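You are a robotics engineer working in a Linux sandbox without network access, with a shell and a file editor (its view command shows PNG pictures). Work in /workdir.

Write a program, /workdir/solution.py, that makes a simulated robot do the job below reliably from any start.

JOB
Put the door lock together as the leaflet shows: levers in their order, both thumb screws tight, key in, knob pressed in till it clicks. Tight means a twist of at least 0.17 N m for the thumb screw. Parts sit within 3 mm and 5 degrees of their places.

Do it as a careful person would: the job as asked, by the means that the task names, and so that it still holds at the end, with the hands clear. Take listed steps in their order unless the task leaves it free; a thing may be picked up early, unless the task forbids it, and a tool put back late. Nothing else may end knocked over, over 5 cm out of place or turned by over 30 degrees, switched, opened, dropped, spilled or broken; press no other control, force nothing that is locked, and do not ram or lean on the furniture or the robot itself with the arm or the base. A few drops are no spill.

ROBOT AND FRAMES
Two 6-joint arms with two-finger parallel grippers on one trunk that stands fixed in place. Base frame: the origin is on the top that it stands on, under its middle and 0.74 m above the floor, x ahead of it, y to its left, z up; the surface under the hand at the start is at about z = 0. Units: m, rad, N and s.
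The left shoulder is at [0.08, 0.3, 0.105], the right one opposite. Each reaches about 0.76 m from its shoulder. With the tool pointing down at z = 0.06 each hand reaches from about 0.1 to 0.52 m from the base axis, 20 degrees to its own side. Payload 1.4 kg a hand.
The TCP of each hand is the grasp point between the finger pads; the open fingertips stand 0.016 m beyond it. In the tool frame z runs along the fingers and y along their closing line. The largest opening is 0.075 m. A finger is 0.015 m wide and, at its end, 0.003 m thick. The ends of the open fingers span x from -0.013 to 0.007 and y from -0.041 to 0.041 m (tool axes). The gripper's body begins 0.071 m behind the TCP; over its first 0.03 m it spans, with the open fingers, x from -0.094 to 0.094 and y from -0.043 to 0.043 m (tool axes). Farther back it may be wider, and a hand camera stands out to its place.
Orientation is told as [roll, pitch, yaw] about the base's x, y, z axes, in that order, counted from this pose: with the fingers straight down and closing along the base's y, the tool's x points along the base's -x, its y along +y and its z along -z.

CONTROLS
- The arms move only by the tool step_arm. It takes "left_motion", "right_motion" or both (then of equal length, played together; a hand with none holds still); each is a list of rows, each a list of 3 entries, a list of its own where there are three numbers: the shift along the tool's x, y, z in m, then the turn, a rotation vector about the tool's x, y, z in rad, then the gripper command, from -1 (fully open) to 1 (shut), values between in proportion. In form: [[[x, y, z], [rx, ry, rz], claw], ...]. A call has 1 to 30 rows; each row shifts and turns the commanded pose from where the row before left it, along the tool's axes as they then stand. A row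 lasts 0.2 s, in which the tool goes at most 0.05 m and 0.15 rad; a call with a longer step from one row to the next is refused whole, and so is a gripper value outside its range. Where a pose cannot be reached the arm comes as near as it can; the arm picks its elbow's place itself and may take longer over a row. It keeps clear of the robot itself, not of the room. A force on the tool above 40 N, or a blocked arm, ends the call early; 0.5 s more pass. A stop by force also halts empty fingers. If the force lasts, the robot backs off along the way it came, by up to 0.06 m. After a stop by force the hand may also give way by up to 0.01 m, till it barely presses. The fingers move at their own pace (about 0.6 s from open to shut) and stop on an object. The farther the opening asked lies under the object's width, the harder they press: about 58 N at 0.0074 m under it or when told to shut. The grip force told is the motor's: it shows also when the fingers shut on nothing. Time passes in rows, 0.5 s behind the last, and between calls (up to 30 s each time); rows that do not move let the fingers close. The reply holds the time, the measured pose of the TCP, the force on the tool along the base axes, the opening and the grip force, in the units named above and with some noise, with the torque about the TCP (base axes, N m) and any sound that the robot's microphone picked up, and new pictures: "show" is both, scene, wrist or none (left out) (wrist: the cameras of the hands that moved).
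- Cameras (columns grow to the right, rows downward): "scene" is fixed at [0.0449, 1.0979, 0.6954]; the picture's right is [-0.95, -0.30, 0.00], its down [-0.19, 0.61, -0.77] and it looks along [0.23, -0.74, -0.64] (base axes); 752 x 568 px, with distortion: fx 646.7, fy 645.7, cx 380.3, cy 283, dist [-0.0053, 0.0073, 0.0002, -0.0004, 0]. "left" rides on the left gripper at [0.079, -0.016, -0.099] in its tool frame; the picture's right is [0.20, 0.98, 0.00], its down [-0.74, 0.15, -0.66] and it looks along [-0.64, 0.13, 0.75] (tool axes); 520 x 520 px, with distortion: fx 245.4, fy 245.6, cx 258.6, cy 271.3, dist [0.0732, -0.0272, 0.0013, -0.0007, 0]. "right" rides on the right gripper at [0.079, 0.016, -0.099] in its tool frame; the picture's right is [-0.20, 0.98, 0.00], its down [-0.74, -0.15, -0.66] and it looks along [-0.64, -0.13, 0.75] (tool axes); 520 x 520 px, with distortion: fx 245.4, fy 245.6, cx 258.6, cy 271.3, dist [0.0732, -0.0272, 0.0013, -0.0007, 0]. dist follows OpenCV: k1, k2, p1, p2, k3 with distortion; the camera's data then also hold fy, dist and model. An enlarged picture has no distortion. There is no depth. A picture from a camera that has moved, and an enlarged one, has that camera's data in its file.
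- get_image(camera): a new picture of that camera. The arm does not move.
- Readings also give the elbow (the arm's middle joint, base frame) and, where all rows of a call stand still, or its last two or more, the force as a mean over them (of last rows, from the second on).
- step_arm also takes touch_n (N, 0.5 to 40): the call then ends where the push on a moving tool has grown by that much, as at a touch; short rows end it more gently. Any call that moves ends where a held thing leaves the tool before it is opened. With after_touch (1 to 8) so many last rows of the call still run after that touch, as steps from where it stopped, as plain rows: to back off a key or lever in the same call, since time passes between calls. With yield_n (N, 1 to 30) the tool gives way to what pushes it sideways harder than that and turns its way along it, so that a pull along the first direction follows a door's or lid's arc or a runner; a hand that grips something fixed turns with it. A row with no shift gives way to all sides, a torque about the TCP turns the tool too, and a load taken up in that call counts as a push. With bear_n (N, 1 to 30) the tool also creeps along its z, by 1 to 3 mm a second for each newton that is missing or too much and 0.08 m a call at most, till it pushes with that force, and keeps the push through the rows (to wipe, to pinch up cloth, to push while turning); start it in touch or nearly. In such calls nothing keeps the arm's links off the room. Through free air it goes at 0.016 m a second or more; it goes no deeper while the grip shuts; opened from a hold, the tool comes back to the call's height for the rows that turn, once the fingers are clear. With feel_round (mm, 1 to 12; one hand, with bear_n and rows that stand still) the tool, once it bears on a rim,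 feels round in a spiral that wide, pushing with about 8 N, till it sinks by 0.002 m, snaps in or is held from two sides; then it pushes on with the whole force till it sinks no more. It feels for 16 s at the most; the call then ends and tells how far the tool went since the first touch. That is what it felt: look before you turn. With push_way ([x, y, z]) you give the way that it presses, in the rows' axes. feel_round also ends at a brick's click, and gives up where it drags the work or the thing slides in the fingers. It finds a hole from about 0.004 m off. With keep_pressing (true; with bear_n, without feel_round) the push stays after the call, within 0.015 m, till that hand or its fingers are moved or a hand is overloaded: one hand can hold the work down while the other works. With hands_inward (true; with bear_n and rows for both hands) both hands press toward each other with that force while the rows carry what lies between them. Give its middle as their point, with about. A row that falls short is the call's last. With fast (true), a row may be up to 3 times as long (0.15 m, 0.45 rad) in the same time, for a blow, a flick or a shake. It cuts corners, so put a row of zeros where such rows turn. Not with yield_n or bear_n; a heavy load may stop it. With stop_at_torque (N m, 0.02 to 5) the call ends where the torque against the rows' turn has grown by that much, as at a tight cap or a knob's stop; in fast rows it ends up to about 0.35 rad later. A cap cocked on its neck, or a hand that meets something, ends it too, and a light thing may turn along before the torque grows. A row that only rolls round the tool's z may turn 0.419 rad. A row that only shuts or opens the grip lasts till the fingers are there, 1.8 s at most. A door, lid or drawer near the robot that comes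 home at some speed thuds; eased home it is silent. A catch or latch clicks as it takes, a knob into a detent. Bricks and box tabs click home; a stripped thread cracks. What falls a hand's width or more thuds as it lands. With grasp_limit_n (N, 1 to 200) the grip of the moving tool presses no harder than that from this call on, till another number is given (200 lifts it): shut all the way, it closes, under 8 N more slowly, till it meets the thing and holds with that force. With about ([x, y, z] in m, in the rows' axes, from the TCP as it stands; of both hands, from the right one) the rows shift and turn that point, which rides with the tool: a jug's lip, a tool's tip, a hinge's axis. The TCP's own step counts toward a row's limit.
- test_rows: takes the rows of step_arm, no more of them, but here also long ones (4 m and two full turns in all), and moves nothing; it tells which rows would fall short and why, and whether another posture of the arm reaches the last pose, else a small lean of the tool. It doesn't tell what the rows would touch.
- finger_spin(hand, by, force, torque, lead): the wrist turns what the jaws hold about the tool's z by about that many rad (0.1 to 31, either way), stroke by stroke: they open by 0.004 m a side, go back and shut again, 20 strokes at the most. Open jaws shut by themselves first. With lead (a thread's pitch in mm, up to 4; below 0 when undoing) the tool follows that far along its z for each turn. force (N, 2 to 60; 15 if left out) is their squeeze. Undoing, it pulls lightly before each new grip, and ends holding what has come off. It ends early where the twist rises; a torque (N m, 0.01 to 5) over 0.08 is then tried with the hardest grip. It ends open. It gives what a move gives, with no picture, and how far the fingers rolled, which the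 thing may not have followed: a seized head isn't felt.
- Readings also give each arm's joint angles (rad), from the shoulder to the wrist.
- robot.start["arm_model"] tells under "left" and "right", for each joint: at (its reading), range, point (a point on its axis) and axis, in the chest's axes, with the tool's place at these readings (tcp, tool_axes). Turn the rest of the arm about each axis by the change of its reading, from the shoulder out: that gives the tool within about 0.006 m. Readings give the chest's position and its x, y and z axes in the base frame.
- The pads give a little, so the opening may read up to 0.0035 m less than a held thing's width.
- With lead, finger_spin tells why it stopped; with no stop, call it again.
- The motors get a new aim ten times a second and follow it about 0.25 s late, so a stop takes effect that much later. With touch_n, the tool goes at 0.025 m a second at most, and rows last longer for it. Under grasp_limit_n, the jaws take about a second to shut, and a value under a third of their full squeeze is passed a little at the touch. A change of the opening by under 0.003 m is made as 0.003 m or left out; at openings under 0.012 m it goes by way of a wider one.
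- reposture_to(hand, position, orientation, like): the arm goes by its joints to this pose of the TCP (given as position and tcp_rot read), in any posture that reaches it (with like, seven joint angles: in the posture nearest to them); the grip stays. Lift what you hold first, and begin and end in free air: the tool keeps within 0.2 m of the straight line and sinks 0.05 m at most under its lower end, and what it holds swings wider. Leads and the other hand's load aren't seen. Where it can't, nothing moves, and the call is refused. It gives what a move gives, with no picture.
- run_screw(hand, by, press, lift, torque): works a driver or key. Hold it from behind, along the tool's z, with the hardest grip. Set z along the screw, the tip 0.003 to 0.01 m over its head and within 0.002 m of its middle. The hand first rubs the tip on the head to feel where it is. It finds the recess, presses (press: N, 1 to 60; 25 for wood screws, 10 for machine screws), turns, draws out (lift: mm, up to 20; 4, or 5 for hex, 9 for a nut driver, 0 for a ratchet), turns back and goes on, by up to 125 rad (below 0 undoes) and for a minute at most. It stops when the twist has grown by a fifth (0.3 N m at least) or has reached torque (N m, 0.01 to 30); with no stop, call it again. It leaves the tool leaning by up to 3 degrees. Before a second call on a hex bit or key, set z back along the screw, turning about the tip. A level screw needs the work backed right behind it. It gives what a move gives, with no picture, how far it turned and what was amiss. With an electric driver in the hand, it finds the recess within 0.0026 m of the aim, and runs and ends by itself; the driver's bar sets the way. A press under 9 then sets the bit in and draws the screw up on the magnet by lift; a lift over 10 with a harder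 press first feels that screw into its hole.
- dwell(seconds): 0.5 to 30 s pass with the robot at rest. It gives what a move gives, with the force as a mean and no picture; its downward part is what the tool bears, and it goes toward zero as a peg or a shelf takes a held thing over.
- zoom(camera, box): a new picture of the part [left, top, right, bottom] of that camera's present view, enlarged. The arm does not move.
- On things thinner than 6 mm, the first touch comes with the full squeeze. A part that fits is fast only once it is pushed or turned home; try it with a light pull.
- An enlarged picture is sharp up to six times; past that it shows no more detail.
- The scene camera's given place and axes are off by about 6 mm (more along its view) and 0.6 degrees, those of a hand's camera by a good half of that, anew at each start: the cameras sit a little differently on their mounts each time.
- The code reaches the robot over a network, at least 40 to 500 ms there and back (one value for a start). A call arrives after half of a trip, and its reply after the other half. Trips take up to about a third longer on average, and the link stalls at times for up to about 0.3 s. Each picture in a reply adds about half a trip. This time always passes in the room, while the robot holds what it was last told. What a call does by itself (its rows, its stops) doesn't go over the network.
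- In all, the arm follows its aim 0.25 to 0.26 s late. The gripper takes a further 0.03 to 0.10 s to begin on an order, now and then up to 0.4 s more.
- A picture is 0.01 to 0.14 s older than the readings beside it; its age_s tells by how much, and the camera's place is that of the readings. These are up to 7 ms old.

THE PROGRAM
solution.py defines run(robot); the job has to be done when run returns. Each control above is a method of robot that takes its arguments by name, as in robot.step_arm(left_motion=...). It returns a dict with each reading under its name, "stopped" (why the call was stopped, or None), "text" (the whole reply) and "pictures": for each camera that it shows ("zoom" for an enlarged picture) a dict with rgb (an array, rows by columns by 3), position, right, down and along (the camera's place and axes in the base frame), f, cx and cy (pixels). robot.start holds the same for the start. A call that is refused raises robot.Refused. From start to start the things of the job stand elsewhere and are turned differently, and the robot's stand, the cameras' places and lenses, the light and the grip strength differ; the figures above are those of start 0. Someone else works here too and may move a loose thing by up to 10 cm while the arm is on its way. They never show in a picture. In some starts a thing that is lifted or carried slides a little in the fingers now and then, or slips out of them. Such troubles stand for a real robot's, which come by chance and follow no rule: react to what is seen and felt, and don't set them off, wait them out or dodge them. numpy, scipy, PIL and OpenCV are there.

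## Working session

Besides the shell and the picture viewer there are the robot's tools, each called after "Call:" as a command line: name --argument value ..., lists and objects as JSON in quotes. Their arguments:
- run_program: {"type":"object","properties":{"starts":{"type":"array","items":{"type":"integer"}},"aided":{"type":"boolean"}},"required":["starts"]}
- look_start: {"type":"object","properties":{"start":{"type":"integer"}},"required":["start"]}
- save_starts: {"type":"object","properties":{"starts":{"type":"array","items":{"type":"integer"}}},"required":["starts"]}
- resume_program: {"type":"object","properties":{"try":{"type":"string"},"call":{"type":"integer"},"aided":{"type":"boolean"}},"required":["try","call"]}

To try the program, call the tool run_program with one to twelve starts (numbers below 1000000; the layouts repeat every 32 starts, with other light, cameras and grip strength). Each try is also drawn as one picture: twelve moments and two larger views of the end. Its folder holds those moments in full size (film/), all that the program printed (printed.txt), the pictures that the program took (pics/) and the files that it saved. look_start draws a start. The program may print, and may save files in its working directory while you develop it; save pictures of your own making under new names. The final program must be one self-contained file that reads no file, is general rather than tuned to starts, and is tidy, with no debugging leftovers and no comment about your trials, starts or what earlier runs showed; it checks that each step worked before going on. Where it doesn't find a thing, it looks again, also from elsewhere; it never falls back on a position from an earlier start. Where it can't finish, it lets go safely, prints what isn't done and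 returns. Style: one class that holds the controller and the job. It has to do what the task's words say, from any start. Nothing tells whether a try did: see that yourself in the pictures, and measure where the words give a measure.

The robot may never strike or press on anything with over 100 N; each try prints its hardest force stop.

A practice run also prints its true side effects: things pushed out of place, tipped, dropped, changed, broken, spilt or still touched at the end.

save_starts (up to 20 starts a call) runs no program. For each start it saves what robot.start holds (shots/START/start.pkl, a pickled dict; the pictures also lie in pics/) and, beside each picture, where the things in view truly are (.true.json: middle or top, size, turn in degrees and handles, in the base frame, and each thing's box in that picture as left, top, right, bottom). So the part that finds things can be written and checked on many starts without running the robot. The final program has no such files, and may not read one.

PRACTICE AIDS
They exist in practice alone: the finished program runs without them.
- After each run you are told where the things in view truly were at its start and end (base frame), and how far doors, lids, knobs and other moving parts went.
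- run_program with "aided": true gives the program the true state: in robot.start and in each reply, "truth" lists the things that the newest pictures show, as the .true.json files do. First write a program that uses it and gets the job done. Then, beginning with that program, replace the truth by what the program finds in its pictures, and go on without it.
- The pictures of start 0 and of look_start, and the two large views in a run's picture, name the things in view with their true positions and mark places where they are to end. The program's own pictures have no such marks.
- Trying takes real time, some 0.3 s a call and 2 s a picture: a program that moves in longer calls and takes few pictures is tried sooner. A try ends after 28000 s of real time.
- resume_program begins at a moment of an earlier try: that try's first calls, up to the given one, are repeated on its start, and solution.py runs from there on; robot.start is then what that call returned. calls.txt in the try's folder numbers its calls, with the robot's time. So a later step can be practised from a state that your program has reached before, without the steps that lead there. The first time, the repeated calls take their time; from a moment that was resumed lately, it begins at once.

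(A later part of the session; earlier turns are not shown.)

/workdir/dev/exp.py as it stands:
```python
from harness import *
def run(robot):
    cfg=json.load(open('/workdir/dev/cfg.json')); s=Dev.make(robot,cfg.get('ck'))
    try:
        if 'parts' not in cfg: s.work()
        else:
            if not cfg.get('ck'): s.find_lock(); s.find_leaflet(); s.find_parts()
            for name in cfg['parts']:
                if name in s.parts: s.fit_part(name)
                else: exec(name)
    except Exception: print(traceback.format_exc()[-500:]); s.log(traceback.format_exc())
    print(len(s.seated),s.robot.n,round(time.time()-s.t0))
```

```bash
cd /workdir && cat dev/cfg.json && cat solution.py && wc -l src/*.py dev/*.py && ls runs | tail -10
```

```text
{}
import sys; sys.path.insert(0,'/workdir/dev')
from exp import run
    85 src/p0_head.py
   196 src/p1_shapes.py
   175 src/p2_parts.py
   184 src/p3_vision.py
   290 src/p4_ctrl.py
   378 src/p5_see.py
   413 src/p6_work.py
   103 src/p7_job.py
    54 dev/basic.py
     7 dev/ck.py
    55 dev/d.py
    28 dev/dbg.py
    12 dev/exp.py
    17 dev/exp2.py
    33 dev/exp_survey.py
    20 dev/fake.py
    50 dev/fit2.py
    67 dev/fitgeo.py
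   113 dev/harness.py
  1824 dev/lock.py
    11 dev/replay.py
    15 dev/shapes.py
   326 dev/vis.py
    21 dev/x1.py
    15 dev/x2.py
  4492 total
024_start7
025_start7
026_start7
027_start7
028_start7
029_start7
030_start7
031_start7
032_start10
032_start4
```

```bash
cd /workdir && cat src/p0_head.py src/p1_shapes.py src/p2_parts.py
```

```text
"""Puts the door lock together with the left arm, guided by its hand camera.

Things are found by fitting their known edges to the pictures. The lock case is the frame of reference
(origin under its middle, x toward the bolt ends, z up); each sight of it also corrects the arm's model.
"""
from functools import lru_cache
from types import SimpleNamespace as NS

import cv2
import numpy as np
from scipy import ndimage
from scipy.spatial import cKDTree
from scipy.spatial.transform import Rotation

MM, DEG = 1e-3, np.pi / 180
X, Y, Z = np.eye(3)


# ---------------------------------------------------------------- poses

def unit(v):
    v = np.asarray(v, float)
    return v / np.maximum(np.linalg.norm(v, axis=-1, keepdims=True), 1e-12)


def norm(v):
    return np.linalg.norm(v, axis=-1)


def turn(vector):
    vector = np.array(vector, float)
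    return Rotation.from_rotvec(vector.reshape(-1, 3)).as_matrix().reshape(vector.shape + (3,))


def turn_of(p):
    return Rotation.from_matrix(p[..., :3, :3].reshape(-1, 3, 3)).as_rotvec().reshape(p.shape[:-2] + (3,))


def pose(place=(0, 0, 0), axes=np.eye(3)):
    out = np.zeros(np.broadcast_shapes(np.shape(place)[:-1], np.shape(axes)[:-2]) + (4, 4))
    out[..., :3, :3], out[..., :3, 3], out[..., 3, 3] = axes, place, 1
    return out


def spun(vector):
    return pose(axes=turn(vector))


def inv(p):
    back = np.swapaxes(p[..., :3, :3], -1, -2)
    return pose(-(back @ p[..., :3, 3:])[..., 0], back)


def carry(p, points):
    """Points given in a pose's frame (or in each of several poses), in the outer frame."""
    points = np.asarray(points)
    return points @ np.swapaxes(p[..., :3, :3], -1, -2) + (p[..., None, :3, 3] if points.ndim > 1 else p[..., :3, 3])


def nudged(p, twist, pivot):
    """The pose turned about a pivot and shifted, both in the outer frame."""
    return pose(pivot + twist[..., :3], turn(twist[..., 3:])) @ pose(-pivot) @ p


def twist_to(p, q, pivot):
    """The twist about a pivot that takes pose p to pose q."""
    change = pose(-pivot) @ q @ inv(p) @ pose(pivot)
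    return np.concatenate([change[..., :3, 3], turn_of(change)], -1)


def squared_up(axes):
    u, _, v = np.linalg.svd(axes)
    return u @ v


def spread(shift, angle, most=np.inf):
    """An information matrix from standard deviations in mm and degrees, each up to a limit."""
    return np.diag(np.minimum(np.r_[np.broadcast_to(shift, 3) * MM, np.broadcast_to(angle, 3) * DEG], most) ** -2.0)


def loosened(info, doubt):
    """What a fit tells about the same pose in another view, given the doubt between the views."""
    return np.linalg.inv(3 * np.linalg.inv(info) + np.linalg.inv(doubt))


# ---------------------------------------------------------------- shapes, drawn in mm

def rect(x0, x1, y0, y1):
    return [(x0, y0), (x1, y0), (x1, y1), (x0, y1)]


def prism(ring, z0, z1, cut=False, top=None):
    """An upright solid over a ring of corners; `top` is the ring at z1 if it tapers."""
    low, high = np.c_[ring, np.full(len(ring), z0)], np.c_[ring if top is None else top, np.full(len(ring), z1)]
    return NS(kind='prism', low=low * 1.0, high=high * 1.0, cut=cut, hull=np.vstack([low, high]))


def lathe(profile, at=(0, 0), cut=False):
    """An upright round solid from its (radius, height) profile, listed from the bottom up."""
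    profile = np.array(profile, float)
    hull = [(at[0] + s * r, at[1] + s * r, z) for r, z in profile for s in (-1, 1)]
    return NS(kind='lathe', profile=profile, at=np.array([*at, 0.0]), cut=cut, hull=np.array(hull))


def wire(line, radius):
    """A round wire along closely spaced points."""
    return NS(kind='wire', line=line, radius=radius, cut=False, hull=np.vstack([line - radius, line + radius]))


def post(x, y, a, b, z0, z1, z2, chamfer):
    body, tip = (rect(x - a + c, x + a - c, y - b + c, y + b - c) for c in (0, chamfer))
    return [prism(body, z0, z1), prism(body, z1, z2, top=tip)]


def within(solid, p):
    if solid.kind == 'wire':
        return cKDTree(solid.line).query(p, distance_upper_bound=solid.radius)[0] < solid.radius
    if solid.kind == 'lathe':
        r, z = solid.profile.T
        return norm((p - solid.at)[:, :2]) < np.interp(p[:, 2], z + 1e-6 * np.arange(len(z)), r, left=-1, right=-1)
    x, y, z = p.T
    t = (z - solid.low[0, 2]) / (solid.high[0, 2] - solid.low[0, 2])
    corners = [low[:2, None] + t * (high - low)[:2, None] for low, high in zip(solid.low, solid.high)]
    odd = np.zeros(len(p), bool)
    for (ax, ay), (bx, by) in zip(corners, corners[1:] + corners[:1]):
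        odd ^= ((ay > y) != (by > y)) & (((x - ax) * (by - ay) - (y - ay) * (bx - ax)) * (by - ay) < 0)
    return odd & (t > 0) & (t < 1)


def filled(solids, points):
    out = np.zeros(len(points), bool)
    for solid in solids:
        near = np.flatnonzero(((points > solid.hull.min(0)) & (points < solid.hull.max(0))).all(1))
        out[near[within(solid, points[near])]] = not solid.cut
    return out


def along(a, b, pitch):
    n = max(1, round(norm(b - a) / pitch))
    return a + np.outer((np.arange(n) + 0.5) / n, b - a)


def solid_edges(solid, pitch):
    """Samples of a solid's edges (point, direction) and of its round sides (centre, axis, radius, slope)."""
    edges, sides = [], []
    if solid.kind == 'prism':
        ways = unit(np.roll(solid.low, -1, 0) - solid.low)
        sharp = np.sum(ways * np.roll(ways, 1, 0), 1) < 0.8
        lines = [pair for ring in (solid.low, solid.high) for pair in zip(ring, np.roll(ring, -1, 0))]
        for a, b in lines + list(zip(solid.low[sharp], solid.high[sharp])):
            edges += [(*p, *unit(b - a)) for p in along(a, b, pitch)]
    elif solid.kind == 'lathe':
        line = np.vstack([(0, solid.profile[0, 1]), solid.profile, (0, solid.profile[-1, 1])])
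        ways = unit(np.diff(line, axis=0))
        for (r, z), before, after in zip(solid.profile, ways, ways[1:]):
            if before @ after < 0.8:
                for a in np.linspace(0, 2 * np.pi, max(12, int(2 * np.pi * r / pitch)), endpoint=False):
                    edges.append((*solid.at + (r * np.cos(a), r * np.sin(a), z), -np.sin(a), np.cos(a), 0))
        for a, b, way in zip(solid.profile, solid.profile[1:], ways[1:]):
            if way[1] > 0.1 and not solid.cut:
                sides += [(*solid.at + z * Z, *Z, r, -way[0] / way[1]) for r, z in along(a, b, pitch)]
    else:
        every = max(1, round(pitch / norm(solid.line[1] - solid.line[0])))
        sides = [(*p, *way, solid.radius, 0) for p, way in zip(solid.line, unit(np.gradient(solid.line, axis=0)))][::every]
    return np.reshape(edges, (-1, 6)), np.reshape(sides, (-1, 8))


def build(solids, pitch=1.2, cell=0.5):
    """A shape (m): its edges and round sides for finding it, its filling and skin for sight and clearance."""
    edges, sides = (np.vstack(each) for each in zip(*(solid_edges(s, pitch) for s in solids)))
    across = unit(np.cross(edges[:, 3:], (0.37, 0.53, 0.76)))
    angles = np.linspace(0, 2 * np.pi, 24, endpoint=False)[:, None, None]
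    ring = np.cos(angles) * across + np.sin(angles) * np.cross(edges[:, 3:], across)
    share = filled(solids, (edges[:, :3] + 0.2 * ring).reshape(-1, 3)).reshape(24, -1).sum(0)
    edges = edges[(share > 1) & (share < 23) & (np.abs(share - 12) > 1)]
    hull = np.vstack([s.hull for s in solids if not s.cut])
    low, high = hull.min(0), hull.max(0)
    shape = NS(edge=edges[:, :3] * MM, way=edges[:, 3:], centre=sides[:, :3] * MM, axis=sides[:, 3:6],
               radius=sides[:, 6] * MM, slope=sides[:, 7], low=low * MM, high=high * MM, cell=cell * MM,
               middle=(low + high) / 2 * MM, size=norm(high - low) * MM, core=None, members=())
    if cell:
        corner = low - 1.13 * cell
        grid = np.zeros(np.ceil((high - corner) / cell + 1).astype(int), bool)
        for solid in solids:
            first, last = (np.clip((v - corner) / cell, 0, np.array(grid.shape) - 1).astype(int)
                           for v in (solid.hull.min(0), solid.hull.max(0)))
            for k in range(first[2], last[2] + 1):
                cells = np.mgrid[first[0]:last[0] + 1, first[1]:last[1] + 1, k:k + 1].reshape(3, -1).T
                grid[tuple(cells[within(solid, corner + (cells + 0.5) * cell)].T)] = not solid.cut
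        shape.corner, shape.core = corner * MM, ndimage.binary_erosion(grid)
        skin = (corner + (np.argwhere(grid & ~shape.core) + 0.5) * cell) * MM
        shape.tree, shape.skin = cKDTree(thinned(skin, MM)), thinned(skin, 3 * MM)
    return shape


def thinned(points, spacing):
    cells = np.floor((points - points.min(0)) / spacing).astype(np.int64)
    return points[np.unique(cells @ (1, 1 << 20, 1 << 40), return_index=True)[1]]


def block(x0, x1, y0, y1, z0, z1):
    return build([prism(rect(x0, x1, y0, y1), z0, z1)], pitch=3, cell=0)


def joined(members, middle, size):
    """One shape out of several (shape, pose), for finding them together."""
    return NS(members=members, middle=middle, size=size)


def in_core(shape, cells):
    return shape.core.ravel()[np.ravel_multi_index(cells.astype(np.int32).T, shape.core.shape, mode='clip')]


def distance(shape, points, most):
    """How far the points lie from the shape, up to a limit."""
    out = norm(np.maximum(np.maximum(shape.low - points, points - shape.high), 0))
    near = out < most
    if shape.core is not None and near.any():
        outside = ~in_core(shape, (points[near] - shape.corner) / shape.cell)
        out[near] = np.minimum(shape.tree.query(points[near], distance_upper_bound=most)[0] - shape.cell / 2, most) * outside
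    return np.minimum(out, most)


def hidden(shape, points, eye):
    """Which points the shape hides from the eye (all in the shape's frame)."""
    rays = unit(eye - points) + 1e-12
    a, b = (shape.low - points) / rays, (shape.high - points) / rays
    enter, leave = np.maximum(np.minimum(a, b).max(1), 0.5 * MM), np.minimum(np.maximum(a, b).min(1), norm(eye - points))
    if shape.core is None:
        return leave > enter + MM
    out, live = np.zeros(len(points), bool), np.flatnonzero(leave > enter)
    start = ((points + rays * np.minimum(enter, 1)[:, None] - shape.corner) / shape.cell).astype(np.float32)
    rays, left, steps = rays.astype(np.float32), (leave - enter) / shape.cell, np.arange(0, 36, 1.5, dtype=np.float32)
    while len(live):
        out[live] = in_core(shape, start[live, None] + rays[live, None] * steps[:, None]).any(0)
        steps = steps + 36
        live = live[~out[live] & (left[live] > steps[0])]
    return out


def in_sight(points, eye, things):
    """Which points none of the things (shape, pose) hides."""
    out = np.ones(len(points), bool)
    if len(points):
        way = unit(points.mean(0) - eye)
        cone = np.arccos(np.clip(unit(points - eye) @ way, -1, 1).min())
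    for shape, place in things:
        middle = carry(place, shape.middle) - eye
        if out.any() and np.arccos(min(unit(middle) @ way, 1)) < cone + 2 * np.arctan(shape.size / 2 / norm(middle)):
            out[out] = ~hidden(shape, carry(inv(place), points[out]), carry(inv(place), eye))
    return out


def outline(shape, place, eye, others=(), most=None):
    """The shape's edge points that the eye sees, with the normals of their planes of sight, in the outer frame."""
    if shape.members:
        each = [(member, place @ where) for member, where in shape.members]
        found = [outline(*it, eye, [*others, *each[:i], *each[i + 1:]], most) for i, it in enumerate(each)]
        return tuple(np.vstack(v) for v in zip(*found))
    e = carry(inv(place), eye)
    every = 1 + (len(shape.edge) + 2 * len(shape.radius)) // most if most else 1
    points = shape.edge[::every]
    normals = np.cross(unit(points - e), shape.way[::every])
    keep = norm(normals) > 0.25
    points, normals = points[keep], unit(normals[keep])
    if len(shape.radius):
        centre, axis, radius, slope = (v[::every] for v in (shape.centre, shape.axis, shape.radius, shape.slope))
        height = np.sum((e - centre) * axis, 1)
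        out = e - centre - height[:, None] * axis
        cos = ((radius - slope * height) / np.maximum(norm(out), 1e-9))[:, None]
        keep = np.abs(cos[:, 0]) < 0.97
        aside = np.sqrt(1 - np.minimum(cos ** 2, 1)) * np.cross(axis, unit(out))
        for side in (cos * unit(out) + aside, cos * unit(out) - aside):
            points = np.vstack([points, (centre + radius[:, None] * side)[keep]])
            normals = np.vstack([normals, unit(side + slope[:, None] * axis)[keep]])
    keep = ~hidden(shape, points, e)
    points, normals = carry(place, points[keep]), normals[keep] @ place[:3, :3].T
    keep = in_sight(points, eye, others)
    return points[keep], normals[keep]


# ---------------------------------------------------------------- the lock, its board and the hand

PILLARS = ((-58, -2), (52, 2))
SPINDLE, KEYHOLE = (-20, 26), (-5, -41)
TABLE = -12 * MM
TIP = 16 * MM
LEAFLET = pose((-0.08, 0.18, -0.009), turn(-29 * DEG * X))  # about where its near lower corner stands


def tipped(roll, pitch):
    return turn(Y * pitch * DEG) @ turn(X * roll * DEG)


def case_solids():
    solids = [prism(rect(-75.75, 75.75, -51.8, 51.8), 0, 27), prism(rect(-72, 72, -48.1, 48.1), 7, 27, cut=True),
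              prism(rect(72, 75.75, 14.2, 37.8), 7, 27, cut=True), prism(rect(72, 75.75, -34.7, -9.3), 7, 27, cut=True),
              lathe([(8.2, 4), (8.2, 7)], SPINDLE, cut=True), lathe([(4, 4), (4, 7)], KEYHOLE, cut=True),
              lathe([(7, 7), (7, 10.2), (2.95, 10.2), (2.95, 24.6), (1.9, 26.6)], (-55, -22)),
              *post(18, -22, 2.95, 2.95, 7, 25.2, 26.5, 1.3)]
    for at in PILLARS:
        solids += [lathe([(5.9, 7), (5.9, 26.15)], at), lathe([(2.9, 10), (2.9, 26.15)], at, cut=True)]
    for y in (18.4, 33.6):
        solids += [prism(rect(21, 29, y - 2.95, y + 2.95), 7, 16.6), prism(rect(-72, -60.2, y - 1.5, y + 1.5), 7, 14.5)]
    return solids


def latch_solids():
    return [prism(rect(-67.5, -5.2, -20.8, 20.8), 0, 11.9), prism(rect(-63.3, -10.5, -17.25, 17.25), 0, 11.9, cut=True),
            prism(rect(-5.2, 33.4, -3.8, 3.8), 0, 11.9),
            prism([(33.4, -10.7), (55.2, -10.7), (67.2, 8), (67.2, 10.7), (33.4, 10.7)], 0, 18.8)]


def follower_solids():
    return [lathe([(7.5, 0), (7.5, 3), (8.95, 3), (8.95, 22.8), (7.45, 22.8), (7.45, 26.8), (6.6, 28)]),
            prism(rect(-4.33, 4.33, -4.33, 4.33), 0, 28, cut=True),
            prism(rect(-16.9, -12.5, -13.9, 13.9), 3.1, 14.9), prism(rect(-12.5, -5, -4.05, 4.05), 3.1, 14.9)]


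def spring_solids():
    return [lathe([(5.5, 0), (5.5, 26)])]


def dead_bolt_solids():
    return [prism(rect(-62.5, 25.1, -11.9, 11.9), 0, 3.85), prism(rect(25.1, 62.3, -11.9, 11.9), 0, 18.9),
            prism(rect(-13.2, -2.6, -3.77, 3.77), 0, 3.85, cut=True)]


def lever_solids(belly, notch):
    def corner(x, y, start):
        return [(x + 4.9 * np.cos(a), y + 4.9 * np.sin(a)) for a in (start + np.linspace(0, 90, 5)) * DEG]

    ring = (corner(-45.1, -6.1, 180) + [(-10.4, -11), (-0.3, belly), (17.8, belly), (26, -11)]
            + corner(45.1, -6.1, 270) + corner(45.1, 6.1, 0) + corner(-45.1, 6.1, 90))
    return [prism(ring, 0, 4.35), lathe([(3.65, 0), (3.65, 4.35)], (-41, 0), cut=True),
            prism(rect(24.4, 39.4, -4.15, 4.15), 0, 4.35, cut=True), prism(rect(39, 45, notch - 2.07, notch + 2.07), 0, 4.35, cut=True)]


def cover_solids():
    x, y = KEYHOLE
    return [prism(rect(-75.8, 75.8, -51.8, 51.8), 0, 3), lathe([(14.8, 3), (14.8, 15)], SPINDLE),
            lathe([(8.9, 0), (8.9, 15)], SPINDLE, cut=True), lathe([(3.9, 0), (3.9, 3)], KEYHOLE, cut=True),
            prism(rect(-18.5, x, y - 2.35, y + 2.35), 0, 3, cut=True),
            *(lathe([(3.5, 0), (3.5, 3)], at, cut=True) for at in PILLARS)]


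def screw_solids():
    return [lathe([(2.5, 0), (2.5, 11.2), (11.35, 11.2), (11.35, 23.4), (9.9, 25)])]


def key_solids():
    a = np.linspace(0, 2 * np.pi, 300)
    return [lathe([(3, 0), (3, 51)]), prism(rect(-12.5, -2, -1.7, 1.7), 4, 20),
            wire(np.c_[10.65 * np.sin(a), 0 * a, 62 - 10.65 * np.cos(a)], 2.4)]


def knob_solids():
    ball = [(23 * np.cos(a), 67 + 17.7 * np.sin(a)) for a in np.linspace(-65, 85, 16) * DEG]
    return [prism(rect(-2.8, 2.8, -2.8, 2.8), 0, 2, top=rect(-4, 4, -4, 4)), prism(rect(-4, 4, -4, 4), 2, 36),
            lathe([(12, 36), (12, 38), (8.4, 41), (8.4, 50.9)] + ball)]


def board_shapes():
    """The board, the battens round the case and the rests for the parts."""
    blocks = [(-400, 400, -165, 165, -12, 0), (-50, 50, 53, 63, 0, 6), (-50, 50, -63, -53, 0, 6), (77, 87, -20, 20, 0, 6),
              (-87, -77, -20, 20, 0, 6), (-262, -232, 11, 19, 0, 3), (168, 178, 60, 130, 0, 12), (246, 256, 60, 130, 0, 12)]
    blocks += [(x - 5, x + 5, y - 8, y + 8, 0, 9) for x in (159, 202) for y in (-20, -75, -130)]
    rests = [[prism(rect(-184, -140, -3, 33), 0, 4), lathe([(8.2, 0), (8.2, 4)], (-162, 15), cut=True)],
             [prism(rect(-362, -334, 1, 29), 0, 40), prism(rect(-352.8, -343.2, 10.2, 19.8), 0, 40, cut=True)],
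             [prism(rect(-105, -15, -137, -113), 0, 14), *(lathe([(3.2, 0), (3.2, 14)], (x, -125), cut=True) for x in (-91, -29))],
             [prism(rect(36, 76, -137, -113), 0, 28), lathe([(4, 0), (4, 28)], (56, -125), cut=True),
              prism(rect(42, 56, -127.4, -122.6), 0, 28, cut=True)]]
    return [block(*size) for size in blocks] + [build(solids, pitch=2, cell=0.8) for solids in rests]


FINGER = np.array([(16, -5.7, 5.7, 0, 2.9), (-11, -29.2, 6.3, 0.76, 7.3), (-40, -54.3, 6.6, 2.5, 19),
                   (-54, -80, 7, 3, 26), (-71, -95, 7, 3, 30)])  # z, then x from .. to, then y from .. to


def finger_shape(side):
    rings = [rect(x0, x1, side * y0, side * y1) for _, x0, x1, y0, y1 in FINGER]
    shape = build([prism(rings[i + 1], FINGER[i + 1, 0], FINGER[i, 0], top=rings[i]) for i in range(4)], cell=0.8)
    plain = shape.edge[:, 2] > -36 * MM
    shape.edge, shape.way = shape.edge[plain], shape.way[plain]
    return shape


@lru_cache
def hand_points(opening):
    """Points (m) on the fingers, the gripper's body and the camera in the tool's frame, with the room each needs."""
    points = []
    for z in (16, 14, 11.5, 9, 6, 3, 0, -4, -8, -13, -19, -26, -34, -43, -54, -64):
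        x0, x1, y0, y1 = (np.interp(-z, -FINGER[:, 0], column) for column in FINGER.T[1:])
        for x in np.linspace(x0, x1, 5 if z > -10 else 7):
            points += [(x, side * (opening / MM / 2 + y), z, (16 - z) / 14) for y in (y0, y1) for side in (-1, 1)]
    points += [(x, y, z, 8) for x in np.linspace(-93, 7, 8) for y in np.linspace(-43, 43, 7) for z in (-72, -98)]
    points += [(x, -16, -99, 20) for x in (30, 55, 79)] + [(-82, 0, -110, 20), (-44, 0, -125, 38)]
    return np.array(points) * MM


def pinch(point, across, width, depth, cost=0.0, turns=(0,)):
    """Grips across a point from all round, the fingertips so far past it: the tool's pose, the width and a cost."""
    start = pose(np.array(point) * MM, np.c_[np.cross(across, -Z), across, -Z])
    grips = [spun(a * DEG * Z) @ start @ spun(flip * Z) @ spun(lean * DEG * Y) @ pose((depth * MM - TIP) * Z)
             for a in turns for flip in (0, np.pi) for lean in np.arange(0, 360, 9)]
    return [(grip, width * MM, cost) for grip in grips]


def make_part(solids, seat, sill, rests, grips, fold=1, hue=None, level=False, clear=0.3, proud=0, lead=0):
    """A part of the lock.

    seat: its place; sill: how far above that it enters its closest fit; proud: how far it stands out when merely set in;
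    lead: how far along the case it is kept off its place till it is past the sill; rests: how it can lie (roll, pitch);
    fold: its symmetry; level: its edges do not tell its height and tilt; clear: the merit from which a sight of it counts.
    """
    shape = build(solids)
    grips = [(grip, width, cost) for grip, width, cost in grips
             if distance(shape, carry(grip, hand_points(round(width + 3 * MM, 3))[:, :3]), MM).min() > 0.6 * MM]
    grips, widths, costs = (np.array(each) for each in zip(*grips))
    count = min(fold, 48)
    return NS(shape=shape, seat=pose(np.array(seat) * MM), sill=sill * MM, proud=proud * MM, lead=lead * MM * X,
              rests=[tipped(*rest) for rest in rests], homes=[], grips=grips, widths=widths, costs=costs, fold=fold,
              turns=spun(np.outer(np.arange(count) * 2 * np.pi / count, Z)), hue=hue, sway=np.array([1, 1, 1e-4, 0.005, 0.005, 1]) ** level, clear=clear, sure=1.2 * clear)


def lock_parts():
    """The parts in the order of the leaflet."""
    flat, sides, half = [(0, 0), (180, 0)], [(90, 0), (-90, 0)], np.arange(0, 180, 10)
    grips = [grip for x in (10, 14, 18, 22) for depth in (3, 0) for grip in pinch((x, 0, 6), Y, 7.6, depth, abs(x - 14) / 20 + (3 - depth) / 3)]
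    grips += pinch((43, 0, 9), Y, 21.4, 3, 1.5) + pinch((-14, 0, 6), Y, 41.6, 2, 1.5)
    parts = {'latch bolt': make_part(latch_solids(), (24.7, 26, 7), 20, [(0, 0), (180, -4)], grips, hue=38)}
    grips = pinch((0, 0, 16), Y, 17.9, 4, 0, half) + pinch((0, 0, 20), Y, 17.9, 3.5, 0.5, half) + pinch((-4, 0, 10), X, 25.9, 3, 0.8)
    parts['follower'] = make_part(follower_solids(), (*SPINDLE, 4), 3, flat + [(0, -90), (90, 15), (-90, 15)], grips, hue=22)
    grips = pinch((0, 0, 18.5), Y, 11, 3.5) + pinch((0, 0, 18.5), Y, 11, 1.8, 1.5)
    grips += [(pose(13 * MM * Z, tipped(0, -90) @ turn(Z * 90 * DEG)) @ g, w, c) for g, w, c in pinch(0 * Z, Y, 26, 3, 2)[:1]]
    spring = parts['spring'] = make_part(spring_solids(), (-71, 26, 12.5), 20, [(0, 90)], grips, np.inf, level=True, clear=0.19, lead=3)
    spring.seat[:3, :3] = tipped(0, 90)
    spring.turns = np.vstack([spring.turns, pose(26 * MM * Z, tipped(0, 180)) @ spring.turns])
    grips = [grip for x in (32, 36) for depth in (3.5, 0) for grip in pinch((x, 0, 9.5), Y, 23.8, depth, (3.5 - depth) / 5)]
    grips += pinch((43.7, 0, 11.5), X, 37.2, 3, 1) + pinch((17, 0, 2), Y, 23.8, 1.2, 2) + pinch((46, 0, 9.5), Y, 23.8, 3.5, 1)
    parts['dead bolt'] = make_part(dead_bolt_solids(), (26.7, -22, 7), 20, [(0, 0), (180, -9)] + sides, grips)
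    grips = pinch((-18, 0, 2.2), Y, 22, 3.7) + pinch((-18, 0, 2.2), Y, 22, 1.4, 1)
    for name, belly, notch, z, hue in (('brass', -9.5, -2.08, 10.9, 38), ('copper', -8, 0, 15.3, 23), ('blue', -6.5, 2.08, 19.6, 214)):
        parts[name + ' lever'] = make_part(lever_solids(belly, notch), (-14, -22, z), 26 - z, flat, grips, hue=hue, proud=1)
    grips = [grip for a in range(-45, 46, 15) for grip in pinch((0, 0, 9), turn(Z * (37.6 + a) * DEG) @ Y, 29.6, 4, (a / 40) ** 2)]
    parts['cover'] = make_part(cover_solids(), (0, 0, 27), 3, [(0, 0)], [(pose(np.r_[SPINDLE, 0] * MM) @ g, w, c) for g, w, c in grips])
    for name, at in zip(('first screw', 'second screw'), PILLARS):
        parts[name] = make_part(screw_solids(), (*at, 18.8), 9, flat + [(0, 90), (0, 70), (0, 52)], pinch((0, 0, 18), Y, 22.7, 4), np.inf,
                                hue=38, clear=0.27, proud=4.7)
    grips = pinch((0, 0, 62), Y, 4.8, 8) + pinch((0, 0, 62), X, 26.1, 1.5, 1)
    key = parts['key'] = make_part(key_solids(), (KEYHOLE[0] - 0.5, KEYHOLE[1], 4), 26, sides, grips, clear=0.25)
    key.homes = [pose((0.056, -0.125, 0), tipped(roll, pitch)) for roll in (-2, 2) for pitch in (-4, 2)]
    grips = [grip for grip in pinch((0, 0, 67), Y, 46, 9, 0, half[:9]) if unit(grip[0][:3, :3] @ (79, -16, -106))[2] < 0.87]  # tip in sight
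    grips += pinch((0, 0, 26), Y, 9, 3, 4)
    parts['knob'] = make_part(knob_solids(), (*SPINDLE, 6), 26, [(0, 73), (0, 88), (0, 0)], grips, 4, proud=4)
    return parts
```

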